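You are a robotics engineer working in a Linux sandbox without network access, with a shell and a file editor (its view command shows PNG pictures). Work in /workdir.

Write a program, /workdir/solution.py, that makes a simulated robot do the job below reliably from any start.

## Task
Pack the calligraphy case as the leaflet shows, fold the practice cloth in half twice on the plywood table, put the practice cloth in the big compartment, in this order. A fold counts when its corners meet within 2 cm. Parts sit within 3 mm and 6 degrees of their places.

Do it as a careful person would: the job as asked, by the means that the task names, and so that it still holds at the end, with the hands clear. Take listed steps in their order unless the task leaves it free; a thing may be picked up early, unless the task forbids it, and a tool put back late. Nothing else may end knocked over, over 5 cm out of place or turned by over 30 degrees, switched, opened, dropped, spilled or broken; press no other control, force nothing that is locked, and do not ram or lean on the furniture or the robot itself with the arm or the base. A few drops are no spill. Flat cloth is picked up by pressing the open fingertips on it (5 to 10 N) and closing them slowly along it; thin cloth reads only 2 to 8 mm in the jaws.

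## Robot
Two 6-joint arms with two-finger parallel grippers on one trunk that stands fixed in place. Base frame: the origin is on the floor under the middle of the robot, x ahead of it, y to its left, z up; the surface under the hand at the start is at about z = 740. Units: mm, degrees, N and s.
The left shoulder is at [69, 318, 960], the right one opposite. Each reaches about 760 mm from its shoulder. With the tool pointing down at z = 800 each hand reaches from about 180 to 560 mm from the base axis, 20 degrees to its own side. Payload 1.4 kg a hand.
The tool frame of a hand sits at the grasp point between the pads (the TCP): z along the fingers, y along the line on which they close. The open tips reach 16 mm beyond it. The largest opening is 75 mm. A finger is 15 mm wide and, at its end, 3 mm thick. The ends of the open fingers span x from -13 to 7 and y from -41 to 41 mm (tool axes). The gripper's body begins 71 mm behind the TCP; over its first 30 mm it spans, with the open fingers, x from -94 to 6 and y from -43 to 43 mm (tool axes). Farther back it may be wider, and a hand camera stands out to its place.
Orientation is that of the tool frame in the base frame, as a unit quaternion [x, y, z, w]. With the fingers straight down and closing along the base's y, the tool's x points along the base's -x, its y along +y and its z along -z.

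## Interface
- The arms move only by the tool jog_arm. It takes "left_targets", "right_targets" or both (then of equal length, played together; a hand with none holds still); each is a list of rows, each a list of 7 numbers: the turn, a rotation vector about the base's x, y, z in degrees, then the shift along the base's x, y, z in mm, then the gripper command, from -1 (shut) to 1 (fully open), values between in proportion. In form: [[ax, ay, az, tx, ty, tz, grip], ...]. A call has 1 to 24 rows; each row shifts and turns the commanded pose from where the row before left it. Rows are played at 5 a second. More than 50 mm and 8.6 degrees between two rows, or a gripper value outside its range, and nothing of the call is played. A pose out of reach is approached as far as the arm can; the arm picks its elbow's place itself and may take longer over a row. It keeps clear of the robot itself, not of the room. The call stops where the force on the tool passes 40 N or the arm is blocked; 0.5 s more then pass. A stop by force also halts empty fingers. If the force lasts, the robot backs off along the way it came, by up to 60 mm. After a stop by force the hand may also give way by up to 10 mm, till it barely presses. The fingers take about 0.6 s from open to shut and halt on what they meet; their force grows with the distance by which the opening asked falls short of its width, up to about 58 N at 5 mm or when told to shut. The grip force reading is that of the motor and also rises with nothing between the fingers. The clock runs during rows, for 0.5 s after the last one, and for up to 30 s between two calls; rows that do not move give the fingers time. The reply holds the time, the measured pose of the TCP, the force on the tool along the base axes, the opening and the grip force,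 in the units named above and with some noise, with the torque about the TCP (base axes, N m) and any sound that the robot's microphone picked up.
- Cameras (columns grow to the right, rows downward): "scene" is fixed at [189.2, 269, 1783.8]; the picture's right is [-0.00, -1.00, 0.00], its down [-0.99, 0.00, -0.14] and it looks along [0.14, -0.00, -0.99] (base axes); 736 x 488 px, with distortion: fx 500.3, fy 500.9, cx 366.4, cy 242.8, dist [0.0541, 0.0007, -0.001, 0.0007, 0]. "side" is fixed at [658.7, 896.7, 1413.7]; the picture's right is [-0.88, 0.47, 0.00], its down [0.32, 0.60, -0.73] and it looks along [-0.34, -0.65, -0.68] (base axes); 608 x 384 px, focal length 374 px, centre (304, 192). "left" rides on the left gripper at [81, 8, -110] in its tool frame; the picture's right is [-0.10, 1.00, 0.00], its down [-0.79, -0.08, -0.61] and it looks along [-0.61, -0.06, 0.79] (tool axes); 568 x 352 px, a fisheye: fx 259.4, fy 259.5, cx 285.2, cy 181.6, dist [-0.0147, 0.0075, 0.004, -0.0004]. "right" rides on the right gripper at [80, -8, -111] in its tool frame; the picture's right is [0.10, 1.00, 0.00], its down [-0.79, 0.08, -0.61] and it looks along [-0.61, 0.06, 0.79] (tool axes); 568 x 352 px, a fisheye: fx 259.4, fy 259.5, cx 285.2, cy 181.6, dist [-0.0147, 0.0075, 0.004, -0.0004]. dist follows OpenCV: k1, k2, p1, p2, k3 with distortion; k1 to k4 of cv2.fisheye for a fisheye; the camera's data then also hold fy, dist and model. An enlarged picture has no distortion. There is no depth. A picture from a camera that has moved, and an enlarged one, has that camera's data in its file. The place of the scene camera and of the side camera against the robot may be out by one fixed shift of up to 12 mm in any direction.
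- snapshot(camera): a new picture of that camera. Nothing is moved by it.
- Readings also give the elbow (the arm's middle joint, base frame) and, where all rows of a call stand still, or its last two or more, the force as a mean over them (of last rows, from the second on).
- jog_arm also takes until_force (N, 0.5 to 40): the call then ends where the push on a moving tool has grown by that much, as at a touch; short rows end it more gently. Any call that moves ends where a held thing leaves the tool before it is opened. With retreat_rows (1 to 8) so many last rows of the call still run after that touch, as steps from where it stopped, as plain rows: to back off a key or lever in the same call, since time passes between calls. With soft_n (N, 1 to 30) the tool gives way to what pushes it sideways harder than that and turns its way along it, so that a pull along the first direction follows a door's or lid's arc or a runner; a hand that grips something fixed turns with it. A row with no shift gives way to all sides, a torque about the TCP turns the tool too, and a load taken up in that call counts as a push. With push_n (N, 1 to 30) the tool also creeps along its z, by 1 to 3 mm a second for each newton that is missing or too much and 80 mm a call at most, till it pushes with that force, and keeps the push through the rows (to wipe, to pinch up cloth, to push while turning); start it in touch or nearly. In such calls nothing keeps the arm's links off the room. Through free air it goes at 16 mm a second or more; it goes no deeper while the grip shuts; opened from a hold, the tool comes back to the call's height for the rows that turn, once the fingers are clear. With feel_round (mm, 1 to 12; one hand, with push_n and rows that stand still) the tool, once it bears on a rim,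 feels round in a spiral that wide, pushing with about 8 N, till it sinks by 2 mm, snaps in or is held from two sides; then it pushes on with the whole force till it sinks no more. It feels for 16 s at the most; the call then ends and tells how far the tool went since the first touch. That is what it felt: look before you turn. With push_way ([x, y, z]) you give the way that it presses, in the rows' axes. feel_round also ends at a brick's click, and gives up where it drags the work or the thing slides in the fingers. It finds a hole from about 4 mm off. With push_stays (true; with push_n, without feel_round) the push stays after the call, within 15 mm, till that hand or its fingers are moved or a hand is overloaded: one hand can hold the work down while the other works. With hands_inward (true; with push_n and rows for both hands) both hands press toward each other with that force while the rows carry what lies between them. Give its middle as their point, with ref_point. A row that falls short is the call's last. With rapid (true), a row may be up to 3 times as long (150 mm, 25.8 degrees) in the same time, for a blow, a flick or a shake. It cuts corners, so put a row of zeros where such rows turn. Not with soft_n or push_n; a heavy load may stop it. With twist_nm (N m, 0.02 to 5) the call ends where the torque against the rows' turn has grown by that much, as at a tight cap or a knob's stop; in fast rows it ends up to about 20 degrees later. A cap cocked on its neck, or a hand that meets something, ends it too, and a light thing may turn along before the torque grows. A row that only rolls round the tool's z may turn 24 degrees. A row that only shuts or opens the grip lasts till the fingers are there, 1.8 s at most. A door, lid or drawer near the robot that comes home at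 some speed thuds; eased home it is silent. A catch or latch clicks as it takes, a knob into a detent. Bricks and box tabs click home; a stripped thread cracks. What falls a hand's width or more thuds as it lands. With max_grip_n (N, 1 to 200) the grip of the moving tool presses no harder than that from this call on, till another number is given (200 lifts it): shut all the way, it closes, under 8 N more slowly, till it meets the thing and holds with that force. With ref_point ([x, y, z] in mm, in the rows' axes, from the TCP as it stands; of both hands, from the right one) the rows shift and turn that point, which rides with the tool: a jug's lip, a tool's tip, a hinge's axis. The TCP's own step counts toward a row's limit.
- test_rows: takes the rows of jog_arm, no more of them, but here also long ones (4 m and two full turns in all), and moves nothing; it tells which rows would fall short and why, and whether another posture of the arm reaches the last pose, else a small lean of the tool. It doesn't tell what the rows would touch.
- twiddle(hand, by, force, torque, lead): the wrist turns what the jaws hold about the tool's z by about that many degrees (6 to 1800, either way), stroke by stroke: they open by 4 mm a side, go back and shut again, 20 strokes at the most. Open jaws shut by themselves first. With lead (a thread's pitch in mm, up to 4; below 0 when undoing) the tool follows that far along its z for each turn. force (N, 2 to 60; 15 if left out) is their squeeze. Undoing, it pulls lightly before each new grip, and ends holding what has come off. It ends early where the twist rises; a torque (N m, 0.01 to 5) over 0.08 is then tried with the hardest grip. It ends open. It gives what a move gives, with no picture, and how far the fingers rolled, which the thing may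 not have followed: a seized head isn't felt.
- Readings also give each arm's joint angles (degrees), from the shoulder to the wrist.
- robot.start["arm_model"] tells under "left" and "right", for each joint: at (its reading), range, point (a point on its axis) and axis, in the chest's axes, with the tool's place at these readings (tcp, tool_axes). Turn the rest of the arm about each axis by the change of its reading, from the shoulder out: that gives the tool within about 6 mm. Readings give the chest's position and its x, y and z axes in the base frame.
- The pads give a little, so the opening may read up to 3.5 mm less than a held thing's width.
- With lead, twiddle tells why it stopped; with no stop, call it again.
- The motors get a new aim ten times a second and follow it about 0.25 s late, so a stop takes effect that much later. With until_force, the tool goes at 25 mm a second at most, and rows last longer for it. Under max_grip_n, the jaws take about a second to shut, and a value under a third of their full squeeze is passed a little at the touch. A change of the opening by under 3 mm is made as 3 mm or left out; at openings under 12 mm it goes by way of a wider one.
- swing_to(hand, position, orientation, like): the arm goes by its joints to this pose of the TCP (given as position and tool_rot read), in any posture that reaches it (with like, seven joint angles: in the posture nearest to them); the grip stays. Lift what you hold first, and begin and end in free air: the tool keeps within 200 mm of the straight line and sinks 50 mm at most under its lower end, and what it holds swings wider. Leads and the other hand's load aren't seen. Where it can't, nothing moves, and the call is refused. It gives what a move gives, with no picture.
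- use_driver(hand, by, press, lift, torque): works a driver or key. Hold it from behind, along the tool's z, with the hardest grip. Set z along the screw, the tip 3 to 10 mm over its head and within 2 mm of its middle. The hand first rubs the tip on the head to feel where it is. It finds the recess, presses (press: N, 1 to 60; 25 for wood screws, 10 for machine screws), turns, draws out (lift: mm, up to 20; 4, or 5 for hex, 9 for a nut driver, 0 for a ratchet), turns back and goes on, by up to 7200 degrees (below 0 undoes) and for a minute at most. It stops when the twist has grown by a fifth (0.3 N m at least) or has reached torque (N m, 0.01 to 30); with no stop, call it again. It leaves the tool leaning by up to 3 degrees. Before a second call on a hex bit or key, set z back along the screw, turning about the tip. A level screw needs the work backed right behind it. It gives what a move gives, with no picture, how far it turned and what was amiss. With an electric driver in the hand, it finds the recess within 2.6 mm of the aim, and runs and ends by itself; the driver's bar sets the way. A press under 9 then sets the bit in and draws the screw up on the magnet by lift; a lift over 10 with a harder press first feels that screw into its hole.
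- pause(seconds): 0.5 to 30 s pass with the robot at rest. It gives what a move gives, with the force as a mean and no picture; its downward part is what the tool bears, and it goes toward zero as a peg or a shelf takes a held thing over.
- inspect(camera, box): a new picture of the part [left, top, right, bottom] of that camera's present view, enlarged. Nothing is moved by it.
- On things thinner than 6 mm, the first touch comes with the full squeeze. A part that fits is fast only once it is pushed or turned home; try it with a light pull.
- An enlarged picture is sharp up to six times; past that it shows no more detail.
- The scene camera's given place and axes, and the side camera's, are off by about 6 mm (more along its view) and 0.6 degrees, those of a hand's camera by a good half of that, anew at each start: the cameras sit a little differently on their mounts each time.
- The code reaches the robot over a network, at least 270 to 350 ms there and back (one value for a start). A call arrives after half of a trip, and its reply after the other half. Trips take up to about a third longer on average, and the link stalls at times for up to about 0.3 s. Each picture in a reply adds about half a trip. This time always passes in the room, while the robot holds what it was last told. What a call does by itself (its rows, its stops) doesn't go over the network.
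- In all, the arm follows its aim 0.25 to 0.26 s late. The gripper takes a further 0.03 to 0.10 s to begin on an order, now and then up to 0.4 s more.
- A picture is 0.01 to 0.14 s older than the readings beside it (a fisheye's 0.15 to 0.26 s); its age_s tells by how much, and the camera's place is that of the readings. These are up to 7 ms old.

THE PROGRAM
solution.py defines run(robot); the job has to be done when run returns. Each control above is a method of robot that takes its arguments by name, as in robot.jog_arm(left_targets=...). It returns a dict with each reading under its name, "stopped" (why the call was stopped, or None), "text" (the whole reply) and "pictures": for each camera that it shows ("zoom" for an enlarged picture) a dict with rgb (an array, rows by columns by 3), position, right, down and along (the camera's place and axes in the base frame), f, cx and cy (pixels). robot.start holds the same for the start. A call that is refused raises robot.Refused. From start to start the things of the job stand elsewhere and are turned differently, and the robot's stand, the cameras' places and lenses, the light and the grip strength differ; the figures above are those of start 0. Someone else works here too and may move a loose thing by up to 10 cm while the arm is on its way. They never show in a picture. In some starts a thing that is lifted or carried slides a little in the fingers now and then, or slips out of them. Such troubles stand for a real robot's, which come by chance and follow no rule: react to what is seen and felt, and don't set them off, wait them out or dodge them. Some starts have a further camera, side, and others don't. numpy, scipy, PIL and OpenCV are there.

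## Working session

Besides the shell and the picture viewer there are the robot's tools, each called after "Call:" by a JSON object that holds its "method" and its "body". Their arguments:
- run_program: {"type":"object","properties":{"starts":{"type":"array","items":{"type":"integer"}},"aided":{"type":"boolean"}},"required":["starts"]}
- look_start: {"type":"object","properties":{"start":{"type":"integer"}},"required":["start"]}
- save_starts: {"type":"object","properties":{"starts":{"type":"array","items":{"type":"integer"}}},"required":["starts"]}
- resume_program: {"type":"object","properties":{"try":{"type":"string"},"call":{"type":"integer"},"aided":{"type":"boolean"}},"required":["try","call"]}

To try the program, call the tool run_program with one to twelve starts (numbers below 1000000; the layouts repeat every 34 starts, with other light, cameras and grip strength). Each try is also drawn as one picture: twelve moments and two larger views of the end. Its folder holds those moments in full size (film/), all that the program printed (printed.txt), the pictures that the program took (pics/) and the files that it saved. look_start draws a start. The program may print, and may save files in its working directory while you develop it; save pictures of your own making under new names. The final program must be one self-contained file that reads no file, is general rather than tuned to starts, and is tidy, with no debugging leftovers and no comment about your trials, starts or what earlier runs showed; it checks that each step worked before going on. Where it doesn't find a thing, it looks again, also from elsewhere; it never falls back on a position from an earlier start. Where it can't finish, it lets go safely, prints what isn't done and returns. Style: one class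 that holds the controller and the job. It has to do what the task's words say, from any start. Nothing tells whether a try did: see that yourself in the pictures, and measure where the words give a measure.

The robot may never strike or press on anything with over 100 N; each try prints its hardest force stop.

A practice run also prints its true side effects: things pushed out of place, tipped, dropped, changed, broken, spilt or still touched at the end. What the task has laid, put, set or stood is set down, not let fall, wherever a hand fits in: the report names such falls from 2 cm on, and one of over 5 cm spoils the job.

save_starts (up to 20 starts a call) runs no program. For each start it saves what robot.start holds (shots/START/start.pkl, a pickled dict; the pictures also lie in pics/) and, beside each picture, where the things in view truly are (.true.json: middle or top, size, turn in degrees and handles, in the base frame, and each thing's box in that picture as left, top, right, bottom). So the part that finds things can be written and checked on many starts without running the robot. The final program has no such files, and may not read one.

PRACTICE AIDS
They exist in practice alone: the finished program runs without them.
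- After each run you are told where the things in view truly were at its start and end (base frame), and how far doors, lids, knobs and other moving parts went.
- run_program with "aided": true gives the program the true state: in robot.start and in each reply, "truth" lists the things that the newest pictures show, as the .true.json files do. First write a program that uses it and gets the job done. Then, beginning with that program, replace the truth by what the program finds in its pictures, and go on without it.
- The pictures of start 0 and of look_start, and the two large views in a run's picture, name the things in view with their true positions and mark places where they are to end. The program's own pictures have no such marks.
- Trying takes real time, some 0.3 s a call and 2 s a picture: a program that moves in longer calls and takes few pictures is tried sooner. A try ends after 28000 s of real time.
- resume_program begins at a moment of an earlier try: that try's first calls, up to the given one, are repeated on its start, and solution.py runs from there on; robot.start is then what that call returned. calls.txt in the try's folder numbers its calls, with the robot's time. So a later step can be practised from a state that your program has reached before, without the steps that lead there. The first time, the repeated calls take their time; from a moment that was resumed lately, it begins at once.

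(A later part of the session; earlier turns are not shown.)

```bash
cd /workdir; cat src/30_things.py src/35_ground.py
```

```text
# ------------------------------------------------------------------------------------------ things

INSERT = 22.0
FLOOR = 4.0
BOARD_TOP = 9.0
COMPARTMENT = np.array([0.0, 95.0, FLOOR])
HOVER = 35.0
FINGER = ((16, -5.9, 5.3, 0, 3), (-9.3, -26.8, 6.3, 0.34, 6.4), (-45.5, -56.8, 6.3, 2.5, 21.3),
          (-71, -94, 6.3, 3.5, 22))
POCKETS = [(rectangle(213.3, 14, INSERT, (0, y)), 5) for y in (-9, -39)]
POCKETS += [(rectangle(92, 18, INSERT, (x, -73)), 6.5) for x in (56, -56)]
POCKETS += [(rectangle(87, 54, INSERT, (-64, -136)), 10), (rectangle(22, 22, INSERT, (24, -164)), 10),
            (circle(24, INSERT, (86, -138)), 10), (circle(17, INSERT, (24, -117)), 10)]


def case_shape():
    """The case, from the middle of its underside, with the big compartment toward +y."""
    walls = [block(4.5, 375, 0, 26, (s * 122.4, 0)) for s in (1, -1)]
    walls += [block(240.3, 4.5, 0, 26, (0, s * 185.25)) for s in (1, -1)]
    inside = [block(240.3, 190, 0, INSERT, (0, -88)), block(240.3, 176, 0, FLOOR, (0, 95))]
    return make_shape(walls + inside, [(rim, UP, 1) for rim, _ in POCKETS])


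def finger_solids(gap, grown=0.0):
    """The two fingers in tool axes, from their cross sections: z, x from, x to, y from, y to."""
    return [np.array([[x, side * (gap / 2 + y), z + grown]
                      for z, x0, x1, y0, y1 in pair
                      for x in (x0 - grown, x1 + grown) for y in (y0 - grown, y1 + grown)])
            for pair in zip(FINGER, FINGER[1:]) for side in (1, -1)]


def finger_outline(gap):
    """The fingers' ends as dark silhouettes, without the seams between their sections."""
    shape = make_shape(finger_solids(gap))
    low, high = np.sort([shape.a[:, 2], shape.b[:, 2]], 0)
    kept = (low > -50) & ((high > low) | (low > 0))
    for key in ('a', 'b', 'n1', 'n2'):
        setattr(shape, key, getattr(shape, key)[kept])
    shape.sharp, shape.polarity = np.zeros(kept.sum(), bool), np.ones(kept.sum())
    return shape


def gripper_blocker(gap):
    return make_shape(finger_solids(gap, 1.5) + [block(120, 130, -120, -60, (-44, 0))])


def hand_points(gap, opening=0.0):
    """Points on the hand in tool axes, as it opens from a gap, and how far each stays off things."""
    points = []
    for z in (16, 10, 2, -9, -21, -33, -45, -58):
        x0, x1, y0, y1 = (np.interp(-z, -np.array(FINGER)[:, 0], c) for c in np.array(FINGER).T[1:])
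        points += [(x, side * (gap / 2 + y), z) for side in (1, -1)
                   for y in np.linspace(y0 + 1, y1 + opening / 2, 2 + (opening > 14))
                   for x in np.linspace(x0, x1, 2 + int((x1 - x0) / 16))]
    for axes in ((np.linspace(-94, 10, 5), np.linspace(-62, 62, 6), (-64, -120)),
                 ((69, 93), (-20, 0, 20), (-96, -122)), ((-80, -10), (-40, 40), (-190,))):
        points += list(zip(*grid(*axes)))
    points = np.array(points, float)
    return points, np.interp(-points[:, 2], (-16, 60), (0.3, 7))


def grasps(tips, width, spins=(0, 180), angles=np.arange(-30, 53, 7.5), frame=np.eye(4), cost=0.0):
    """Tool poses in a part's axes that close on it with the fingertips at one of the given points.

    The tool is spun about the frame's z from closing along its y, then tilted about the line on
    which it closes. From above, the tips' lower corner is at the point. With a wider range of
    angles the tips go a little beyond it.
    """
    tip, spin, angle = grid(np.arange(len(tips)), spins, angles)
    T = frame @ hand_pose(np.zeros(3), spin, angle)
    if np.ptp(angles) < 90:
        T = lift(5.6 * np.abs(T[:, 2, 0])) @ T @ lift(-16)
    else:
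        T = T @ lift(-12)
    return [Record(pose=shift(tips[k]) @ pose, width=width, span=width, cost=cost + 2 * k)
            for k, pose in zip(tip, T)]


def askew(part, grasp):
    """Tool poses turned, rolled or drawn back from a grasp on a resting part, and what each costs.

    The part turns into the square grasp as the fingers close.
    """
    T = part.pose @ grasp.pose
    pivot = shift(apply(T, 16 * UP)) @ turn(Z, heading(T[:3, Y]))
    yaw, roll, back = grid(np.arange(-30, 31, 10), np.arange(-24, 25, 8), (0, 4, 8))
    change = turn(Z, yaw) @ turn(Y, roll)
    tips = apply(inverse(pivot) @ T, [(0, side * (grasp.width / 2 + 7), 16) for side in (1, -1)])
    rise = tips[:, 2].min() - apply(change, tips)[..., 2].min(1)
    poses = lift(rise + 0.4 * back) @ pivot @ change @ inverse(pivot) @ T @ lift(-0.6 * back)
    return poses, 4 + (yaw / 7) ** 2 + (roll / 5) ** 2 + back


def straddled(part, grasp, T):
    """The grasp made from a tool pose askew of it; None if the fingers would miss the part."""
    x, y, z = apply(inverse(T) @ part.pose, part.skin).T
    edge = np.interp(-z, -np.array(FINGER)[:, 0], np.array(FINGER)[:, 1])
    across = apply(inverse(grasp.pose), part.skin)[:, 1]
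    gripped = (z < 12) & (x > edge + 1) & (x < 5)
    if not all((gripped & (side * across > grasp.width / 2 - 1)).any() for side in (1, -1)):
        return None
    passed = y[(z < 18) & (x > edge - 3) & (x < 9)]
    pose = inverse(part.pose) @ T @ shift((0, (passed.min() + passed.max()) / 2, 0))
    return Record(pose=pose, width=grasp.width, span=np.ptp(passed), cost=grasp.cost)


def make_part(name, solids, marks, colours, seats, holds, stances, symmetry, mass, base=None, drop=0):
    """A part, described from the middle of its underside and used from its centre.

    It belongs at one of the seats, on its base part or else in the case. The stances are the ways
    in which it can rest, upright first. It repeats so many times in a turn about its z (0: round).
    It is let go drop above its seat.
    """
    height = np.vstack(solids)[:, 2].max()
    down = lift(-height / 2)
    shape = make_shape([apply(down, s) for s in solids], [(apply(down, p), n, n is UP) for p, n in marks])
    for hold in holds:
        hold.pose = down @ hold.pose
    return Record(name=name, shape=shape, skin=skin(shape, 3), radius=norm(shape.points).max(),
                  height=height, colours=colours, grasps=holds, stances=stances, symmetry=symmetry,
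                  mass=mass, base=base, drop=drop, depth=(11 if base else INSERT) - seats[0][2],
                  seats=[shift(seat) @ lift(height / 2) for seat in seats],
                  pose=None, packed=False, missed=[])


def make_parts():
    """The parts in the order of the leaflet."""
    upright, on_side, on_end = np.eye(4), turn(X, 90), turn(Y, 90)
    around, all_round = np.arange(0, 360, 30), np.arange(-180, 180, 7.5)

    def at(*heights):
        return [(0, 0, z) for z in heights]

    def bands(radius, *heights):
        return [(circle(radius, z), None) for z in heights]

    def brush(name, colours, y):
        along = lift(6) @ turn(Y, 90)
        solid = apply(along, lathe((6, -105), (6, 77), (4.2, 92), (0.6, 105), count=16))
        ferrule = [(apply(along, circle(6, x, count=16)), None) for x in (57, 67.5)]
        holds = grasps([(x, 0, 1.5) for x in (-8, -28, 12)], 12)
        return make_part(name, [solid], ferrule, colours, [(0.5, y, INSERT - 5)], holds, [upright],
                         1, 0.02, drop=4.5)

    def weight():
        holds = grasps([(0, 0, 3.5), (0, 0, 9), (-12, 0, 9), (12, 0, 9)], 16)
        ends = [(x, 0, 9) for x in (26, -26)]
        holds += grasps(ends, 16, angles=all_round, cost=12)
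        holds += grasps(ends, 18, angles=all_round, frame=on_side, cost=12)
        part = make_part('paperweight', [block(90, 16, 0, 18)], [], ['brass'],
                         [(x, -73, INSERT - 6.5) for x in (56, -56)], holds, [upright, on_end], 2, 0.2)
        part.shape.polished = True
        return part

    pot = make_part('paste pot', [lathe((23, 0), (23, 22))],
                    [(circle(18.9, 22), UP), *bands(23, 4.7, 8.75)], ['paste', 'white'],
                    [(86, -138, INSERT - 10)], grasps(at(6, 12.5), 46, around), [upright], 0, 0.05)
    stone = make_part('ink stone', [block(85, 52, 0, 22)], [(rectangle(73.5, 40.5, 22), UP)],
                      ['slate'], [(-64, -136, INSERT - 10)],
                      grasps([(0, 0, 6), (0, 0, 12.5), (-12, 0, 8), (12, 0, 8)], 52), [upright], 2, 0.2)
    pot_cover = make_part('pot cover', [lathe((17, 0), (17, 6.7)),
                                        lathe((23, 6.7), (23, 10.7), (6, 15.9)),
                                        lathe((6, 15.9), (7.25, 25.5), (5, 29))], [], ['blue'],
                          [(0, 0, 11 - 6.7)], grasps(at(17.5), 14.5, around), [upright], 0, 0.03, pot)
    stone_cover = make_part('stone cover', [block(85, 52, 8.5, 17), block(71, 38, 0, 8.5)], [],
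                            ['rosewood'], [(0, 0, 11 - 8.5)],
                            grasps([(0, 0, 5), (0, 0, 9.5), (-12, 0, 6), (12, 0, 6)], 52),
                            [upright], 2, 0.05, stone)
    seal = make_part('seal', [block(20, 20, 0, 56)], [], ['jade'],
                     [(24, -164, INSERT - 10)],
                     grasps(at(34, 41), 20, (0, 90, 180, 270))
                     + grasps(at(40, 28, 16), 20, (0, 90, 180, 270), all_round, cost=10),
                     [upright, on_end], 4, 0.06)
    bottle = make_part('ink bottle', [lathe((16, 0), (16, 45.7), (9, 52.8)), lathe((9.4, 52.8), (9.4, 66))],
                       bands(16, 13.9, 23.4, 29.2, 39), ['black', 'cream'], [(24, -117, INSERT - 10)],
                       grasps(at(30), 32, around) + grasps(at(54), 18.8, around, cost=4)
                       + grasps(at(36), 32, around[::3], all_round, cost=10),
                       [upright, on_end], 0, 0.06)
    return [brush('beige brush', ['bamboo', 'white'], -9),
            brush('brown brush', ['ebony', 'tuft'], -39),
            weight(), weight(), pot, stone, pot_cover, stone_cover, seal, bottle]


CASE = case_shape()
BOARD = make_shape([block(330, 240, 0, BOARD_TOP)])
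RAILS = make_shape([block(10, length, BOARD_TOP, top, (x, y)) for x in (-70, 30)
                    for length, y, top in ((78, 33, 18), (12, 0, 21), (26, 33, 21), (12, 66, 21))])
LEAFLET = make_shape([np.array([(x, y, z) for x, z in ((-5, 0), (195, 0), (185, 265))
                                for y in (-216, 216)], float)])
TRUNK = make_shape([block(246, 846, 0, 860, (40, 0)), block(130, 740, 0, 1000, (50, 0))])


# -------------------------------------------------------------------------------- the height field

CELL = 2.0
CORNER = np.array([0.0, -760.0])
CELLS = (460, 880)


def cover(image, points, value):
    """Paint the convex hull of points that are given as rows and columns."""
    hull = cv2.convexHull(np.round(points[:, ::-1] * 16).astype(np.int32))
    return cv2.fillConvexPoly(image, hull, value, cv2.LINE_8, 4)


def height_field(bodies):
    """The height of the table and of the bodies on it, rows along x and columns along y."""
    field = np.full(CELLS, TABLE, np.float32)
    for body in bodies:
        for solid in body.shape.solids:
            points = apply(body.pose, solid)
            planes = ConvexHull(points).equations
            low, high = (np.clip((p[:2] - CORNER) // CELL + 1, 0, CELLS).astype(int)
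                         for p in (points.min(0), points.max(0)))
            i, j = grid(np.arange(low[0], high[0]), np.arange(low[1], high[1]))
            upward = planes[:, 2] > -1e-6
            level = -((np.c_[i, j] * CELL + CORNER) @ planes[:, :2].T + planes[:, 3])
            level /= np.where(upward, np.maximum(planes[:, 2], 1e-6), planes[:, 2])
            top, bottom = level[:, upward].min(1), level[:, ~upward].max(1)
            field[i, j] = np.where(top > bottom, np.maximum(field[i, j], top), field[i, j])
        for rim, depth in POCKETS if body.shape is CASE else ():
            rim = apply(body.pose, rim + np.sign(rim - rim.mean(0)) * [1, 1, 0])
            cover(field, (rim[:, :2] - CORNER) / CELL, TABLE + INSERT - depth)
    return field


def widened(field, by):
    size = 2 * round(by / CELL) + 1
    return cv2.dilate(field, cv2.getStructuringElement(cv2.MORPH_ELLIPSE, (size, size)))


def headroom(field, points):
    """How far the points are above the field."""
    cell = np.clip((points[..., :2] - CORNER) / CELL + 0.5, 0, np.subtract(CELLS, 1)).astype(int)
    return points[..., 2] - field[cell[..., 0], cell[..., 1]]


def settled(part, pose, field):
    """The pose in which a part rests on the field, leaning from the given one where it must."""
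    points = part.skin @ pose[:3, :3].T
    depth = -points[:, 2].min()
    points, lean = points[points[:, 2] < min(11 - depth, -1)], np.zeros(2)
    level = np.ptp(headroom(field, points * [1.1, 1.1, 0] + origin(pose))) < 0.5
    for step, count in ((1, 0),) if level else ((5, 6), (1, 4)):
        a, b = grid(*(middle + step * np.arange(-count, count + 1) for middle in lean))
        leans = turn(X, a) @ turn(Y, b)
        rise = -headroom(field, apply(leans, points) + origin(pose)).min(1)
        k = (rise + depth * (1 - leans[:, 2, 2]) + 0.02 * np.hypot(a, b)).argmin()
        lean = np.array([a[k], b[k]])
    return lift(rise[k]) @ shift(origin(pose)) @ leans[k] @ shift(-origin(pose)) @ pose
```

```bash
cd /workdir; cat src/37_search.py; cat dev/lab.py; cat dev/sol_pack.py
```

```text
# ------------------------------------------------------------------------------- recognising parts

# Each colour's log red over green, log blue over green and log brightness, and their spreads.
COLOURS = {
    'plywood': ((0.17, -0.26, 0.0), (0.03, 0.04, 0.25)),
    'grey': ((0.0, 0.02, -0.08), (0.03, 0.045, 0.22)),
    'felt': ((0.73, -0.06, -0.45), (0.07, 0.04, 0.35)),
    'bamboo': ((0.19, -0.37, -0.28), (0.03, 0.04, 0.2)),
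    'white': ((0.03, -0.01, 0.3), (0.03, 0.04, 0.2)),
    'ebony': ((0.21, -0.04, -0.88), (0.06, 0.04, 0.22)),
    'tuft': ((0.31, -0.35, -0.35), (0.04, 0.05, 0.2)),
    'brass': ((0.24, -0.85, -0.3), (0.08, 0.2, 0.6)),
    'paste': ((1.0, 0.01, -0.6), (0.13, 0.04, 0.25)),
    'slate': ((0.0, 0.07, -0.95), (0.04, 0.04, 0.28)),
    'blue': ((-0.24, 0.53, -0.45), (0.09, 0.13, 0.35)),
    'rosewood': ((0.36, -0.08, -0.62), (0.08, 0.05, 0.22)),
    'jade': ((-0.12, -0.21, -0.2), (0.06, 0.07, 0.35)),
    'black': ((0.01, 0.01, -1.35), (0.06, 0.06, 0.35)),
    'cream': ((0.07, -0.17, -0.1), (0.03, 0.05, 0.3)),
}
# What some of them also look like, in shade or lit by the red felt.
SHADES = {'white': ['grey'], 'black': ['ebony', 'slate'], 'slate': ['ebony', 'black']}


def tints(rgb):
    red, green, blue = np.moveaxis(np.log(rgb + np.float32(3)), -1, 0)
    return np.stack([red - green, blue - green, (red + green + blue) / 3], -1)


def white_point(rgb):
    """The tints of a neutral grey in this picture, judged by the plywood."""
    tint, plywood = tints(rgb[::3, ::3]).reshape(-1, 3), np.array(COLOURS['plywood'][0])
    white = np.array([0.0, -0.04, 4.7])
    for width in (1.5, 1, 0.6):
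        near = (np.abs(tint - white - plywood) < width * np.array([0.08, 0.1, 0.6])).all(1)
        if near.sum() > 50:
            white = np.median(tint[near], 0) - plywood
    return white


def likeness(rgb, white, names):
    """How likely each pixel is to have one of the named colours rather than another."""
    tint = (tints(rgb) - white).astype(np.float32)
    odds = {name: (1 + (((tint - np.float32(mean)) / np.float32(spread)) ** 2).sum(-1) / 8) ** -5
            for name, (mean, spread) in COLOURS.items()}
    return np.nan_to_num(sum(odds[name] for name in names) / (sum(odds.values()) + 1e-3))


def find_slab(view, length, width, z, trait, sides=4, low=(60, -700), high=(860, 950)):
    """The pose of the rectangle at whose sides a trait of the colours rises most, going inward.

    With three sides, the rectangle's far side does not count.
    """
    cell = 3.0
    tint = cv2.GaussianBlur(trait(plan_view(view, low, high, TABLE + z, cell)), (0, 0), 0.8)
    centre = (tint.shape[1] / 2, tint.shape[0] / 2)
    a, b = round(length / cell / 2), round(width / cell / 2)
    best = None
    for yaw in range(-30, 31, 2):
        spin = cv2.getRotationMatrix2D(centre, -yaw, 1)
        image = cv2.warpAffine(tint, spin, tint.shape[::-1], borderValue=np.nan)
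        score = 1
        for axis, sign in ((0, 1), (1, 1), (1, -1), (0, -1))[:sides]:
            rise = sign * (np.roll(image, -1, axis) - np.roll(image, 1, axis))
            side = cv2.blur(np.nan_to_num(np.clip(rise, 0, 0.25), nan=0.04), ((2 * b, 1), (1, 2 * a))[axis])
            score = score * np.roll(side + 0.03 * (4 - sides) * axis, sign * (a, b)[axis], axis)
        score[:a + 1] = score[-a - 1:] = score[:, :b] = score[:, -b:] = 0
        row, column = np.unravel_index(score.argmax(), score.shape)
        if best is None or score.max() > best[0]:
            place = cv2.invertAffineTransform(spin) @ (column, row, 1)
            best = score.max(), shift([*(low + cell * place[::-1]), TABLE]) @ turn(Z, yaw)
    return best[1]


def find_leaflet(view, case):
    """The pose of the leaflet's foot, where the plywood meets white paper behind the case."""
    def paper(rgb):
        return (likeness(rgb, view.white, ['white', 'grey']) - likeness(rgb, view.white, ['plywood'])) / 6

    x, y = origin(case.pose)[:2]
    slab = find_slab(view, 30, 420, 5, paper, 3, (x + 135, y - 300), (x + 380, y + 900))
    return slab @ shift((-15, 0, 0))


def shadow(view, points, z):
    """Where the points appear on the plane at height z."""
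    eye = origin(eye_pose(view))
    return (eye + (points - eye) * ((z - eye[2]) / (points[:, 2] - eye[2]))[:, None])[:, :2]


def find_table(view):
    """The corners of the table top, as far as it is seen."""
    cell, low = 4.0, np.array([100.0, -700.0])
    wood = likeness(plan_view(view, low, (900, 950), TABLE, cell), view.white, ['plywood', 'bamboo'])
    wood = cv2.morphologyEx(np.uint8(wood > 0.5), cv2.MORPH_OPEN, np.ones((3, 3)))
    _, labels, sizes, _ = cv2.connectedComponentsWithStats(cv2.dilate(wood, np.ones((9, 9))))
    cells = np.argwhere(wood * (labels == 1 + sizes[1:, cv2.CC_STAT_AREA].argmax()))
    return low + cell * cells[ConvexHull(cells).vertices]


def colour_plan(colours, view, low, high, z, cell, others):
    """A plan of where the colours show, with the other bodies blanked, but for case and board."""
    plan = likeness(plan_view(view, low, high, z, cell), view.white, colours).astype(np.float32)
    for body in others:
        if not any(body.shape is shape for shape in (CASE, BOARD, RAILS)):
            cover(plan, (shadow(view, apply(body.pose, body.shape.points), z) - low) / cell, 0)
    return plan


def colour_spots(part, view, table, others, count=5):
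    """The places on the table where the part's main colour shows most."""
    cell, z, low = 3.0, TABLE + 20, table.min(0)
    size = np.sort(np.ptp(part.shape.points, axis=0))
    plan = colour_plan(part.colours[:1], view, low, table.max(0), z, cell, others)
    blobs = cv2.GaussianBlur(plan, (0, 0), size[1] / 4 / cell)
    blobs -= cv2.GaussianBlur(plan, (0, 0), size[1] / cell)
    blobs *= cover(np.zeros_like(blobs), (table - low) / cell, 1)
    spots = []
    for _ in range(count):
        row, column = np.unravel_index(blobs.argmax(), blobs.shape)
        spots.append(np.array([*(low + cell * np.array([row, column])), z]))
        cv2.circle(blobs, (int(column), int(row)), round(size[2] * 0.7 / cell), -1, -1)
    return spots


def guesses(part, view, spot, reach, cell, field, others):
    """Poses within reach of a spot at which the part's silhouette fits its colours, best first."""
    half = 1.3 * part.radius + 12
    low, high = spot[:2] - half - reach, spot[:2] + half + reach + cell
    plan = colour_plan(part.colours, view, low, high, spot[2], cell, others)
    ring = np.ones((2 * round(4 / cell) + 1,) * 2, np.uint8)
    floor = spot[2] - headroom(field, spot)
    found = []
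    for number, stance in enumerate(part.stances[:1] if part.shape.polished else part.stances):
        repeats = part.symmetry if stance[2, 2] > 0.5 else 2 if part.symmetry else 1
        for yaw in np.arange(0, 360 / repeats, 4 if part.radius > 60 else 9) if repeats else [0]:
            pose = turn(Z, yaw) @ stance
            pose = shift([*spot[:2], floor - apply(pose, part.shape.points)[:, 2].min()]) @ pose
            inside = np.zeros((int(2 * half / cell),) * 2, np.float32)
            for solid in part.shape.solids:
                cover(inside, (shadow(view, apply(pose, solid), spot[2]) - spot[:2] + half) / cell, 1)
            around = cv2.dilate(inside, ring) - inside
            pattern = inside / max(inside.sum(), 1) - around / max(around.sum(), 1)
            score = cv2.matchTemplate(plan, pattern, cv2.TM_CCORR)
            slide = np.array(np.unravel_index(score.argmax(), score.shape)) * cell - reach
            found.append(Record(score=score.max(), stance=number, pose=shift([*slide, 0]) @ pose))
    return sorted(found, key=lambda guess: -guess.score)


def squared(pose, way, axis=None):
    """The pose turned the shortest way till one of its axes, or the given one, points that way."""
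    axes = np.hstack([pose[:3, :3], -pose[:3, :3]]).T
    axis = axes[(axes @ way).argmax()] if axis is None else axis
    turned = pose.copy()
    turned[:3, :3] = Rotation.align_vectors([way], [axis])[0].as_matrix() @ pose[:3, :3]
    return turned


def visible(view, points, bodies):
    """The pixels of those points that are in the picture and that no body hides."""
    points = points[in_picture(view, project(view, points))]
    for body in [*bodies, *riders(view)]:
        points = points[~hidden(body, origin(eye_pose(view)), points)]
    return project(view, points)


def agreement(part, view, others):
    """How much of the part's visible surface has its colours in the picture."""
    points = apply(part.pose, part.skin[::1 + len(part.skin) // 400])
    if part.shape.polished:
        top = squared(part.pose, UP)[2, :3] @ part.pose[:3, :3].T
        points = points[points @ top > (points @ top).max() - 1]
    uv = visible(view, points, [part, *others])
    if len(uv) < 10:
        return 0.0
    colours = {name for colour in part.colours for name in [colour, *SHADES.get(colour, ())]}
    return likeness(sample(view.picture['rgb'], uv[None]), view.white, colours).mean()


def groove_side(part, view, others):
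    """How much darker a line shows where the seal's groove belongs than at its other end."""
    across, depths = np.linspace(-7, 7, 8), []
    ring = np.array([p for a in across for s in (10, -10) for p in ((a, s, 0), (s, a, 0))])
    for end in (1, -1):
        profile = []
        for z in np.arange(19, 25.6, 0.5):
            uv = visible(view, apply(part.pose, ring + end * z * UP), [part, *others])
            profile.append(np.log(sample(view.image, uv[None]).mean()) if len(uv) > 3 else np.nan)
        profile = np.array(profile)
        dips = np.minimum(profile[:-6], profile[6:]) - profile[3:-3]
        depths.append(np.nan_to_num(dips).max())
    return depths[0] - depths[1]


def judged(part, view, fit, others):
    edges, colour = fit.share[0] * min(1, fit.count[0] / 20), agreement(part, view, others)
    return Record(pose=part.pose, edges=edges, colour=colour, merit=edges * (0.4 + colour ** 0.5))


def fit_resting(part, view, pose, reach, field, others):
    """Fit a part that rests on the field, from a pose that is up to reach mm off."""
    scale = view.picture['f'] / norm(origin(pose) - origin(eye_pose(view)))
    spacing = max(2.5, 2 * scale)
    part.pose = settled(part, squared(pose, UP), field)
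    steps = project(view, origin(part.pose) + np.diag([1.0, 1, 0]))
    slide = best_slide(view, [part], reach * scale, others, spacing)
    part.pose = shift([*np.linalg.solve((steps[:2] - steps[2]).T, slide), 0]) @ part.pose
    for reaches in ([4 * scale, 3 * scale, 2 * scale], [1.5 * scale, 3, 2]):
        part.pose = settled(part, squared(part.pose, UP), field)
        lean = 0.5 if np.abs(part.pose[2, :3]).max() > 0.9999 else 4
        doubt = doubt_about(part.pose, shift(origin(part.pose)), [lean, lean, 8, 8, 8, 0.3 + lean / 4])
        fit = align([view], [part], [unknown(part, doubt)], np.maximum(reaches, 2), others, spacing)
    return judged(part, view, fit, others)


def fit_in_place(part, view, pose, field, others):
    """Fit a part that is about at this pose, whatever it rests on."""
    part.pose = pose
    doubt = doubt_about(pose, shift(origin(pose)), [1.5, 1.5, 2, 1.5, 1.5, 0.7])
    fit = align([view], [part], [unknown(part, doubt)], [6, 4, 3, 2], others, 3)
    points = part.skin @ part.pose[:3, :3].T
    above = headroom(field, points * (1.2, 1.2, 0) + origin(part.pose)).max() + points[:, 2].min()
    part.pose = lift(max(0.0, -above)) @ part.pose
    return judged(part, view, fit, others)


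def recognise(part, view, spot, reach, field, others, expected=None):
    """The best fit of a part within reach of a spot, where the part is then put."""
    fits, starts = [], []
    if expected is not None:
        fits = [fit_resting(part, view, expected, 5, field, others),
                fit_in_place(part, view, expected, field, others)]
        for fit in fits:
            fit.merit += 0.04
    if all(fit.merit < 0.95 for fit in fits):
        ranked = guesses(part, view, spot, reach, 1.5, field, others)
        for guess in ranked:
            rivals = [other.pose for other in starts if other.stance == guess.stance]
            if guess.score >= ranked[0].score - 0.3 and len(rivals) < 3 and all(
                    norm(untwist(inverse(pose) @ guess.pose)[:3]) > 12 for pose in rivals):
                starts.append(guess)
        fits += [fit_resting(part, view, guess.pose, 7, field, others) for guess in starts]
    best = max(fits, key=lambda fit: fit.merit)
    part.pose = best.pose
    if part.name == 'seal':
        if expected is not None and expected[:3, 2] @ part.pose[:3, 2] < 0:
            part.pose = part.pose @ turn(Y, 180)
        if groove_side(part, view, others) < -0.04:
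            part.pose = part.pose @ turn(Y, 180)
    return Record(pose=part.pose, merit=best.merit, fits=fits)


def nearest_twin(part, pose, like):
    """Of the poses in which the part looks the same, the one nearest to another."""
    twins = pose @ turn(Z, np.arange(0, 360, 360 / (part.symmetry or 720)))
    if part.name == 'paperweight':
        twins = np.concatenate([twins, twins @ turn(X, 180)])
    elif 'brush' in part.name:
        twins = pose @ turn(X, np.arange(360))
    return twins[np.einsum('nij,ij->n', twins[:, :3, :3], like[:3, :3]).argmax()]


def headroom_needed(part, T):
    """How far above a grasp the fingertips are clear of the part."""
    tips = apply(T, [(x, y, 16) for x in (-6, 6) for y in (-20, 20)])
    return float(np.clip(apply(part.pose, part.shape.points)[:, 2].max() - tips[:, 2].min() + 3, 8, 22))


from trace_ import *
import re
def start_number(): return int(re.search(r'start(\d+)',os.getcwd()).group(1))
BALLS=np.array([(0,0,0,22),(-22,0,-38,36),(-44,0,-92,62),(81,0,-110,24),(40,0,-105,14)],float)
def balls(hand,T):
    F=chain(hand,backward(hand,T)); e,b,w=(origin(F[k]) for k in(2,3,4))
    P=np.concatenate([np.stack([e+t*(b-e) for t in(0,.25,.5,.75,1)]+[w],-2),apply(T,BALLS[:,:3])],-2)
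    return P,np.r_[55,45,45,45,55,55,BALLS[:,3]]
def tip(point,yaw,tilt):
    T=hand_pose(np.zeros(3),yaw,tilt); return shift(point)@lift(5.6*np.abs(T[...,2,0]))@T@lift(-16)
TILTS=np.arange(-40,41,5)
class Lab(Job):
    shots=0
    def setup(s):
        for hand in SIDE: s.swing(hand, forward(hand, PARKED * [SIDE[hand], 1, 1, 1, 1, 1]))
        s.find_furniture()
        c=s.true('calligraphy case',s.robot.start['truth']); 
        s.tw=s.case.pose@inverse(shift([*c['centre'][:2],740])) if c else s.case.pose@inverse(shift([*(np.array(s.true('big compartment')['top'][:2])-(0,95)),740]))
        for h in ('right','left'): s.calibrate(h); s.park(h,20)
    def true(s,name,t=None):
        x=[x for x in (t or STATE.truth) if x['name']==name]; return x[0] if x else None
    def corners(s): return apply(s.tw,s.true('practice cloth')['own_corners'])
    def shot(s,tag,centre=None,width=600,cam='scene'):
        if cam=='scene': p=s.scene_view(centre,width).picture
        elif cam=='side':
            if 'side' not in s.robot.start['pictures']: return
            L=s.robot.start['pictures']['side']; X_=apply(inverse(camera_pose(L)),centre); size=np.array(L['rgb'].shape[1::-1]); box=size*min(1,width*L['f']/X_[2]/size[0]); c=np.clip(pixels(L,X_)-box/2,0,size-box)
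            p=s.robot.inspect(camera='side',box=np.r_[c,c+box].astype(int).tolist())['pictures']['zoom']
        else: p=s.robot.snapshot(camera=cam)['pictures'][cam]
        cv2.imwrite(f'x{s.shots:02d}_{tag}.png',p['rgb'][:,:,::-1]); s.shots+=1
        c=s.true('practice cloth')
        if c and cam in('scene','left'): log('CLOTH',tag,s.corners().round().astype(int).tolist(),c.get('lies_open'),c['top_z'])
    def note(s,r): s.last=r; return Job.note(s,r)
    def options(s,hand,C,y,field,level):
        spin,tilt=grid((90,-90),TILTS); T=C@tip((0,y,0),spin,tilt); extra=0
        if not level:
            bearing=turn(Z,heading(apply(C,(0,y,0))-shoulder(hand))); lean=np.array([0,8,16,24,-10,-20]); P=shift(apply(C,(0,y,0)))@bearing
            T=(P@turn(Y,-lean)@inverse(P))[:,None]@T; extra=(lean[:,None]/8)**2
        else: T=T[None]
        pts,keep=hand_points(40); pts=pts[pts[:,2]<-50]
        m=np.minimum(s.reach_margin(hand,T),s.reach_margin(hand,lift(15)@T)); room=headroom(field,apply(T,pts)).min(-1)
        cost=np.where((m>3)&(room>10),(tilt/12)**2+np.maximum(0,10-m)+extra,np.inf); k=cost.argmin(0); n=np.arange(len(spin))
        return T[k,n],cost[k,n]
    def pair(s,C,half,field,level=False):
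        """cost[spinL,spinR], poses"""
        (TL,cl),(TR,cr)=s.options('left',C,half,field,level),s.options('right',C,-half,field,level)
        PL,r=balls('left',TL); PR,_=balls('right',TR)
        d=(norm(PL[:,None,:,None]-PR[None,:,None,:])-r[:,None]-r).min((2,3)); n=len(TILTS)
        c=np.nan_to_num(cl[:,None]+cr+np.where(d>15,np.maximum(0,40-d)/3,np.inf),nan=np.inf,posinf=np.inf)
        out={}
        for a in(0,1):
            for b in(0,1):
                cc=c[a*n:a*n+n,b*n:b*n+n]; i,j=np.unravel_index(cc.argmin(),cc.shape); out[a,b]=cc[i,j],{'left':TL[a*n+i],'right':TR[b*n+j]},(TILTS[i],TILTS[j])
        return out
    def field(s): return np.maximum(height_field([s.case,s.board,s.rails,s.leaflet]),widened(height_field([s.trunk]),14))
    def choreo(s,frames,half):
        F=s.field(); P=[s.pair(C,half,F,k==0) for k,C in enumerate(frames)]
        key=min(P[0],key=lambda k:sum(p[k][0] for p in P))
        return sum(p[key][0] for p in P),[p[key][1] for p in P],(key,[tuple(map(int,p[key][2])) for p in P])
    def press(s,hands,force):
        cmds={}
        for h in hands:
            arm=s.arms[h]; q=backward(h,arm.command); d=-np.degrees(force*levers(h,arm.q,16*UP)/1000/np.array([50,50,50,6.5,6.5,6.5]))
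            cmds[h]=forward(h,q+np.array([.25,.5,.75,1,1,1,1])[:,None]*d)
        r=s.send(cmds)
        for h in hands: log('press',h,r,'F',s.last.get(h+'_mean force'),'tip',apply(s.tool(h),16*UP).round(1),'lead',(backward(h,s.arms[h].command)-s.arms[h].q).round(1))
    def fingers(s,hands,gap,rows):
        r=s.send({h:np.repeat(s.arms[h].command[None],rows,0) for h in hands},{h:np.linspace(s.arms[h].grip,gap/37.5-1,rows+1)[1:] for h in hands})
        log('fingers',gap,r,[s.arms[h].gap for h in hands],[apply(s.tool(h),16*UP).round(1) for h in hands]); return r
    def pinch(s,poses,gap,force,rows=7):
        g={h:gap/37.5-1 for h in poses}
        for h,T in poses.items():
            s.travel(h,s.raised(h,T,60),gap); s.look(h)
        s.move({h:[lift(18)@T,lift(8)@T] for h,T in poses.items()},10,g,learn=True)
        s.move({h:T for h,T in poses.items()},4)
        s.press(poses,force)
        for h in poses: s.shot('press_'+h,cam=h)
        s.fingers(poses,0,rows)
        for h in poses: s.shot('shut_'+h,cam=h)
        s.move({h:[lift(2)@s.tool(h),s.raised(h,s.tool(h),25)] for h in poses},8)
        log('HELD',{h:s.arms[h].gap for h in poses})
        for h in poses: s.shot('up_'+h,cam=h)
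def hang_path(C0,C1,side,L):
    a,b=heading(C0[:3,0]),heading(C1[:3,0]); S=C1@shift((side*(L+15),0,0)); H=L+12
    fr=[C0,lift(H/2)@C0,lift(H)@C0]
    for t in np.linspace(0,1,2+int(abs(a-b)/30))[1:]: fr.append(shift(origin(C0)*(1-t)+origin(S)*t+H*UP)@turn(Z,a+(b-a)*t))
    n=len(fr)
    fr+=[C1@shift((side*(L/2+12),0,L/2+6)),C1@shift((side*14,0,10)),C1@shift((0,0,5))]
    return fr,n

class Lab2(Lab):
    def rub(s,hands,gap,force,slides=None,step=6):
        """press and bring the fingers to a gap, the tool sliding by slides[h] per mm of closing"""
        stops=0
        for _ in range(5):
            n=max(2,int(np.ceil(max(abs(s.arms[h].gap-gap) for h in hands)/step))); cmds={}; grips={}
            for h in hands:
                arm=s.arms[h]; d=-np.degrees(force*levers(h,arm.q,16*UP)/1000/STIFFNESS); t=np.r_[0,0,0,0,0,np.arange(1,n+1)/n,1]
                v=np.zeros(3) if slides is None else slides[h]
                way=backward(h,shift(np.outer(t*(arm.gap-gap),v)+np.outer(np.arange(len(t))%2,0.3*UP))@forward(h,arm.q))
                now=backward(h,arm.command)-arm.q; ramp=np.minimum(1,np.arange(1,len(t)+1)/3)[:,None]
                cmds[h]=forward(h,way+now+(d-now)*ramp); grips[h]=(arm.gap+(gap-arm.gap)*t)/37.5-1
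            t0=STATE.t; r=s.send(cmds,grips)
            log('rub',gap,r,[s.arms[h].gap for h in hands],'dt',round(STATE.t-t0,1),[apply(s.tool(h),16*UP).round(1) for h in hands],[s.last.get(h+'_contact_force') for h in hands])
            if r: break
        return r
    def land(s,poses,gap):
        g={h:gap/37.5-1 for h in poses}
        s.move({h:[lift(18)@T,lift(8)@T] for h,T in poses.items()},10,g,learn=True)
        s.move({h:T for h,T in poses.items()},4)
import sys; sys.path.insert(0,'/workdir/dev')
from trace_ import *
def work(job):
    job.prepare()
    for k,part in enumerate(job.parts):
        checkpoint(job,f'p{k}')
        job.pack(part)
    checkpoint(job,'packed')
def run(robot): guarded(robot,work)
```

```bash
cd /workdir; cat solution.py; ls runs | grep -E '^0(19|20)'; ls runs/020_start2 | head -60 | tr '\n' ' '; cat dev/trace_.py
```

```text
import sys; sys.path.insert(0,'/workdir/dev')
from lab import *
def run(robot):
    j=Lab2(Recorder(robot)); STATE.job=j; j.setup(); v=start_number()//34%6
    j.shot('flat',origin(j.case.pose)+(16,359,0),700)
    C=j.corners(); mid=C.mean(0); cx,cy=origin(j.case.pose)[:2]; ends={'left':(C[0]+C[3])/2,'right':(C[1]+C[2])/2}
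    edge=v%2; inset=[0,22,0,30,0,38][v]; gap=[40,40,50,46,34,52][v]
    if edge: poses={h:tip(ends[h]-SIDE[h]*(inset-gap/2)*np.array([0,1,0]),0,15) for h in SIDE}; slides={h:-SIDE[h]*np.array([0,.5,0]) for h in SIDE}
    else: poses={h:tip(ends[h]-SIDE[h]*13*np.array([0,1,0]),90,10*(h=='right')) for h in SIDE}; slides=None
    for h,T in poses.items(): j.travel(h,j.raised(h,T,60),gap); j.look(h)
    j.land(poses,gap); j.rub(SIDE,0,11,slides)
    for h in SIDE: j.shot('shut_'+h,cam=h)
    P={h:shift(slides[h]*gap if edge else 0*UP)@poses[h] for h in SIDE}
    j.move({h:[lift(2)@j.tool(h),lift(25)@P[h]] for h in SIDE},8); log('HELD',[a.gap for a in j.arms.values()])
    xs=max(cx-150,280)-mid[0]; L=171
    j.move({h:[j.raised(h,shift((d,0,0))@P[h],z) for d,z in((0,90),(xs+L+10,L+8))] for h in SIDE},14)
    j.shot('hang',mid+100*UP,700,'side'); j.shot('hang',cam='left')
    j.move({h:[j.raised(h,shift((xs+d,0,0))@P[h],z) for d,z in((L/2+12,L/2+4),(14,10),(0,5))] for h in SIDE},10)
    j.shot('down',cam='left'); j.fingers(SIDE,30,2)
    j.move({h:[j.raised(h,j.tool(h),z) for z in(20,70)] for h in SIDE},14)
    for h in SIDE: j.park(h,40)
    j.shot('f1done',mid+(xs+85,0,0),560)
    h='left'
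    tests=[[('a',40,7,0),('a',60,11,0),('e',40,11,22)],[('a',40,16,0),('a',74,11,0),('e',46,11,30)],[('a',40,11,30),('a',30,11,0),('e',52,11,38)],
           [('e',40,7,22),('e',46,7,30),('a',50,20,0)],[('a',50,11,-20),('a',50,7,0),('e',40,16,22)],[('e',36,11,16),('a',60,16,0),('e',46,16,30)]][v]
    for k,(kind,gap,force,par) in enumerate(tests*2):
        C=j.corners(); a,b=(C[0]+C[3])/2,(C[1]+C[2])/2; t=[.5,.3,.7][k%3]; p=a*t+b*(1-t); p[2]=743; p[0]+=(min(C[0,0],C[3,0])-a[0])*t+(min(C[1,0],C[2,0])-b[0])*(1-t)
        if kind=='a': T=tip(p-(14,0,0),0,par); sl=None
        else: T=tip(p-(par-gap/2,0,0),90,0); sl={h:np.array([-.5,0,0])}
        j.travel(h,j.raised(h,T,50),gap); j.look(h); j.land({h:T},gap); j.rub([h],0,force,sl); g0=j.arms[h].gap; j.shot(f't{k}shut',cam=h)
        here=j.tool(h); j.move({h:[lift(2)@here,lift(25)@here]},8); j.shot(f't{k}up',cam=h)
        log('TEST',kind,gap,force,par,'gap',g0,j.arms[h].gap,'moved',(j.corners()-C)[:,:2].round().tolist())
        j.move({h:lift(1)@here},6); j.rub([h],gap,force,sl); j.move({h:[lift(2)@j.tool(h),lift(40)@j.tool(h)]},10); j.shot(f't{k}back',cam=h)
    print('ok')
019_start2
019_start24
019_start36
019_start70
020_start110
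020_start144
020_start178
020_start42
020_start76
020_start8
"""dev only: logging of the part handling"""
from rig import *
import rig
def tru(name):
    t=STATE.truth if isinstance(STATE.truth,list) else STATE.truth.get('things',[]) if STATE.truth else []
    key={'beige brush':'beige writing brush','brown brush':'brown writing brush','paperweight':'brass paperweight','paste pot':'seal paste pot','ink stone':'ink stone','pot cover':'paste pot cover','stone cover':'ink stone cover','seal':'stone seal','ink bottle':'black ink bottle'}.get(name)
    return [(x['centre'],x['yaw'],x['tilt']) for x in t if x['name']==key]
def pose(T): return 'None' if T is None else f'{origin(T).round(1)} yaw {heading(T[:3,0]):.1f} lean {angle_between(T[:3,2],UP):.1f}'
def save(view,bodies,tag,others=(),scale=2):
    os.makedirs('ov',exist_ok=True); cv2.imwrite(f'ov/{STATE.n:04d}_{tag}.jpg',draw(view,[b for b in bodies if b.pose is not None],scale,others),[cv2.IMWRITE_JPEG_QUALITY,88])
def rec(r,part,view,spot,reach,field,others,expected=None):
    log('recognise',part.name,f'merit {r.merit:.2f}',[(round(float(f.edges),2),round(float(f.colour),2)) for f in r.fits[:5]],pose(r.pose),'moved',None if expected is None else (origin(r.pose)-origin(expected)).round(1),'true',tru(part.name))
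    if expected is not None: save(view,[part],'rec',others)
after(M,'recognise',rec)
def planned(r,s,part): 
    T=part.pose@r.entry.pose; log('PLAN',part.name,r.hand,'grasp',origin(r.grasp.pose).round(1),'cost',r.grasp.cost,'' if r.entry is r.grasp else 'ASKEW %s'%untwist(inverse(r.grasp.pose)@r.entry.pose).round(),'tool',origin(T).round(),'tilt',round(angle_between(T[:3,2],-UP)),'q',true_links(r.hand,T,s.arms[r.hand].errors).round())
after(Job,'plan',planned)
after(Job,'destination',lambda r,s,part,plan:log('dest',pose(inverse(s.case.pose)@r[0]),r[1]))
after(Job,'pick',lambda r,s,part,plan:log('PICK',part.name,r,'gap',s.arms[plan.hand].gap))
def pre_hold(s,hand,view,resting=False): return s.arms[hand].hold,time.process_time()
def held(r,p,s,hand,view,resting=False):
    arm=s.arms[hand]; part=arm.held; d=untwist(arm.hold@inverse(p[0])); d[3:]=origin(arm.hold)-origin(p[0])
    txt=''
    if hand=='right' and not resting:
        f=s.misfit(part,part.pose); txt=f'beside {f.beside:.2f} above {f.above:.1f} off {untwist(inverse(f.seat)@part.pose)}'
    log('hold',hand,r,LAST.fit.count,LAST.fit.share,'change',d,txt,'cpu',round(time.process_time()-p[1],2),'true',tru(part.name),'est',pose(part.pose)); save(view,[part,s.case,s.board],'hold',s.bodies(part))
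after(Job,'measure_hold',held,pre_hold)
after(Job,'insert',lambda r,s,hand,part:log('INSERT',part.name,r))
def packed(r,s,part):
    f=s.misfit(part,part.pose); log('PACKED',part.name,f'beside {f.beside:.2f} above {f.above:.2f}')
after(Job,'pack',packed)
after(Job,'set_gap',lambda r,s,hand,gap,*a,**k:log('gap',hand,gap,'->',s.arms[hand].gap))
after(Job,'survey',lambda r,s:log('SURVEY',[(p.name,None if p.pose is None else origin(p.pose).round().tolist()) for p in s.parts if not p.packed]))
def guarded(robot,fn):
    robot=Recorder(robot); job=STATE.job=Job(robot)
    try: fn(job)
    except Exception as e:
        log(traceback.format_exc()); print('FAILED',repr(e)[:200],'at call',STATE.n)
after(Job,'aim',lambda r,s,hand,part,seat:log('aim mm',(r[0]*r[1])[[1,3,4,5]]))
def checkpoint(job,tag):
    d={k:v for k,v in vars(job).items() if k!='robot'}; pickle.dump((d,job.robot.start),open(f'ck_{STATE.n}_{tag}.pkl','wb'))
def restore(job,f):
    d,start=pickle.load(open(f,'rb')); new=make_parts()
    for p,o in zip(new,d['parts']): p.pose,p.packed=o.pose,o.packed
    for k,shape in (('case',CASE),('board',BOARD),('rails',RAILS),('leaflet',LEAFLET),('trunk',TRUNK)): d[k].shape=shape
    d['parts']=new; vars(job).update(d); job.robot.start=startls: cannot access 'runs/020_start2': No such file or directory
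```

```bash
cd /workdir; for d in runs/019_* runs/020_*; do echo $d; grep -h CLOTH $d/log.txt | cut -c1-150 | head -7; done 2>&1 | head -70
```

```text
runs/019_start2
[ 35    50] CLOTH flat [[246, 319, 741], [243, 45, 741], [586, 37, 741], [589, 310, 741]] 1.0 743.0
[ 45    70] CLOTH press_left [[246, 319, 741], [243, 45, 741], [586, 37, 741], [589, 310, 741]] 1.0 742.0
[ 48    79] CLOTH shut_left [[269, 319, 741], [264, 45, 741], [565, 36, 741], [571, 309, 741]] 0.92 757.0
[ 51    82] CLOTH up_left [[272, 320, 741], [265, 47, 741], [565, 40, 741], [559, 314, 741]] 0.91 777.0
[ 55    87] CLOTH f1hang [[418, 315, 768], [396, 45, 777], [418, 48, 771], [440, 311, 783]] 0.1 942.0
[ 61   104] CLOTH f1down [[486, 260, 741], [222, 189, 743], [224, 181, 741], [493, 231, 741]] 0.5 771.0
[ 67   124] CLOTH f1done [[487, 260, 741], [222, 190, 743], [224, 182, 741], [493, 231, 741]] 0.53 761.0
runs/019_start24
[ 36    51] CLOTH flat [[290, 312, 741], [287, 38, 741], [630, 30, 741], [633, 303, 741]] 1.0 743.0
[ 45    70] CLOTH press_left [[290, 312, 741], [287, 38, 741], [630, 30, 741], [633, 303, 741]] 1.0 743.0
[ 48    79] CLOTH shut_left [[311, 310, 741], [309, 36, 741], [611, 29, 741], [614, 302, 741]] 0.92 757.0
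[ 51    82] CLOTH up_left [[311, 310, 741], [311, 36, 741], [610, 33, 741], [604, 307, 741]] 0.91 778.0
[ 55    87] CLOTH f1hang [[457, 308, 768], [449, 36, 771], [463, 38, 768], [466, 304, 774]] 0.09 939.0
[ 60    98] CLOTH f1down [[508, 271, 741], [250, 186, 741], [245, 172, 741], [506, 254, 741]] 0.15 897.0
[ 68   114] CLOTH f1done [[507, 269, 741], [244, 203, 741], [245, 171, 741], [505, 253, 741]] 0.26 773.0
runs/019_start36
[ 35    46] CLOTH flat [[246, 320, 741], [244, 46, 741], [587, 39, 741], [589, 312, 741]] 1.0 743.0
[ 44    64] CLOTH press_left [[246, 320, 741], [244, 46, 741], [587, 39, 741], [589, 312, 741]] 1.0 743.0
[ 47    68] CLOTH shut_left [[251, 320, 741], [249, 46, 741], [583, 38, 741], [585, 312, 741]] 1.0 742.0
[ 50    70] CLOTH up_left [[250, 320, 741], [247, 46, 741], [583, 38, 741], [585, 312, 741]] 1.0 745.0
[ 54    75] CLOTH f1hang [[250, 320, 741], [247, 46, 741], [583, 38, 741], [585, 312, 741]] 1.0 745.0
[ 60    91] CLOTH f1down [[246, 317, 741], [248, 43, 741], [583, 38, 741], [585, 312, 741]] 1.0 743.0
[ 66   106] CLOTH f1done [[246, 318, 741], [245, 49, 741], [583, 38, 741], [585, 312, 741]] 1.0 746.0
runs/019_start70
[ 35    51] CLOTH flat [[238, 323, 741], [235, 49, 741], [578, 42, 741], [581, 315, 741]] 1.0 743.0
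[ 44    70] CLOTH press_left [[238, 323, 741], [235, 49, 741], [578, 42, 741], [581, 315, 741]] 1.0 743.0
[ 47    80] CLOTH shut_left [[261, 325, 741], [253, 51, 741], [556, 41, 741], [557, 314, 741]] 0.91 757.0
[ 50    83] CLOTH up_left [[262, 325, 741], [255, 51, 741], [556, 43, 741], [553, 317, 741]] 0.9 778.0
[ 54    88] CLOTH f1hang [[410, 317, 768], [382, 49, 777], [405, 56, 769], [415, 308, 772]] 0.11 941.0
[ 60   105] CLOTH f1down [[529, 262, 742], [269, 196, 741], [274, 194, 741], [520, 249, 741]] 0.48 769.0
[ 66   120] CLOTH f1done [[529, 262, 742], [270, 198, 741], [274, 195, 741], [520, 249, 741]] 0.52 760.0
runs/020_start110
[ 36    48] CLOTH flat [[246, 324, 741], [243, 50, 741], [586, 43, 741], [589, 316, 741]] 1.0 743.0
[ 44    65] CLOTH shut_left [[251, 316, 741], [253, 42, 741], [573, 40, 741], [581, 314, 741]] 0.98 753.0
[ 49    72] CLOTH hang [[276, 122, 741], [489, 75, 799], [483, 6, 818], [570, 230, 741]] 0.52 934.0
[ 52    80] CLOTH down [[273, 124, 741], [398, 91, 755], [414, 45, 765], [552, 170, 741]] 0.45 795.0
[ 59    95] CLOTH f1done [[273, 124, 741], [398, 91, 756], [416, 45, 764], [552, 170, 741]] 0.46 793.0
runs/020_start144
[ 36    46] CLOTH flat [[243, 310, 741], [238, 36, 741], [581, 26, 741], [586, 299, 741]] 1.0 743.0
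[ 45    69] CLOTH shut_left [[263, 311, 741], [264, 37, 741], [562, 25, 741], [568, 299, 741]] 0.91 756.0
[ 50    76] CLOTH hang [[459, 296, 762], [433, 26, 793], [475, 22, 783], [471, 294, 779]] 0.12 948.0
[ 53    85] CLOTH down [[434, 304, 741], [406, 31, 741], [438, 29, 741], [426, 302, 743]] 0.5 763.0
[ 58    97] CLOTH f1done [[434, 304, 741], [406, 31, 741], [439, 29, 741], [426, 302, 743]] 0.53 762.0
[ 64   114] CLOTH t0shut [[448, 276, 741], [421, 50, 741], [454, 55, 741], [444, 250, 742]] 0.47 769.0
[ 66   116] CLOTH t0up [[451, 271, 741], [424, 56, 741], [458, 64, 741], [448, 244, 742]] 0.45 786.0
runs/020_start178
[ 35    48] CLOTH flat [[238, 309, 741], [234, 35, 741], [577, 25, 741], [581, 298, 741]] 1.0 743.0
[ 43    65] CLOTH shut_left [[249, 304, 741], [244, 31, 741], [570, 28, 741], [568, 302, 741]] 0.96 756.0
[ 48    72] CLOTH hang [[405, 303, 788], [433, 40, 789], [497, 23, 802], [493, 289, 779]] 0.3 935.0
[ 51    81] CLOTH down [[339, 290, 741], [358, 37, 741], [445, 27, 741], [454, 300, 741]] 0.52 767.0
[ 58    95] CLOTH f1done [[338, 288, 741], [359, 36, 741], [447, 27, 741], [452, 300, 741]] 0.53 769.0
[ 65   108] CLOTH t0shut [[340, 286, 743], [367, 38, 741], [452, 41, 741], [445, 295, 741]] 0.47 770.0
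[ 67   111] CLOTH t0up [[340, 287, 741], [367, 40, 741], [451, 48, 741], [435, 292, 741]] 0.44 785.0
runs/020_start42
[ 35    49] CLOTH flat [[247, 318, 741], [246, 44, 741], [589, 39, 741], [590, 312, 741]] 1.0 743.0
[ 43    65] CLOTH shut_left [[249, 301, 741], [277, 28, 741], [573, 36, 741], [584, 309, 741]] 0.95 765.0
[ 48    72] CLOTH hang [[275, 118, 741], [460, 48, 795], [530, 17, 773], [556, 220, 741]] 0.5 932.0
[ 51    81] CLOTH down [[271, 118, 741], [385, 42, 761], [434, 62, 742], [540, 188, 741]] 0.44 784.0
[ 58   100] CLOTH f1done [[271, 118, 741], [385, 42, 759], [441, 67, 742], [540, 188, 741]] 0.44 784.0
[ 64   114] CLOTH t0shut [[272, 124, 741], [385, 42, 759], [440, 70, 742], [541, 186, 741]] 0.43 783.0
[ 66   117] CLOTH t0up [[271, 124, 741], [385, 42, 758], [441, 70, 742], [541, 186, 741]] 0.44 783.0
runs/020_start76
[ 35    49] CLOTH flat [[239, 314, 741], [236, 40, 741], [579, 33, 741], [582, 306, 741]] 1.0 743.0
[ 44    70] CLOTH shut_left [[259, 314, 741], [254, 41, 741], [557, 32, 741], [558, 306, 741]] 0.91 757.0
[ 49    77] CLOTH hang [[458, 312, 764], [453, 39, 770], [471, 34, 770], [463, 306, 768]] 0.07 938.0
[ 52    86] CLOTH down [[437, 316, 741], [433, 42, 741], [442, 38, 743], [436, 312, 743]] 0.52 761.0
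[ 57    99] CLOTH f1done [[437, 316, 741], [433, 42, 741], [442, 38, 743], [436, 312, 743]] 0.53 758.0
[ 63   113] CLOTH t0shut [[446, 303, 741], [450, 59, 741], [460, 62, 742], [452, 277, 741]] 0.48 759.0
[ 65   115] CLOTH t0up [[445, 308, 741], [450, 59, 741], [462, 69, 741], [452, 283, 741]] 0.49 781.0
```

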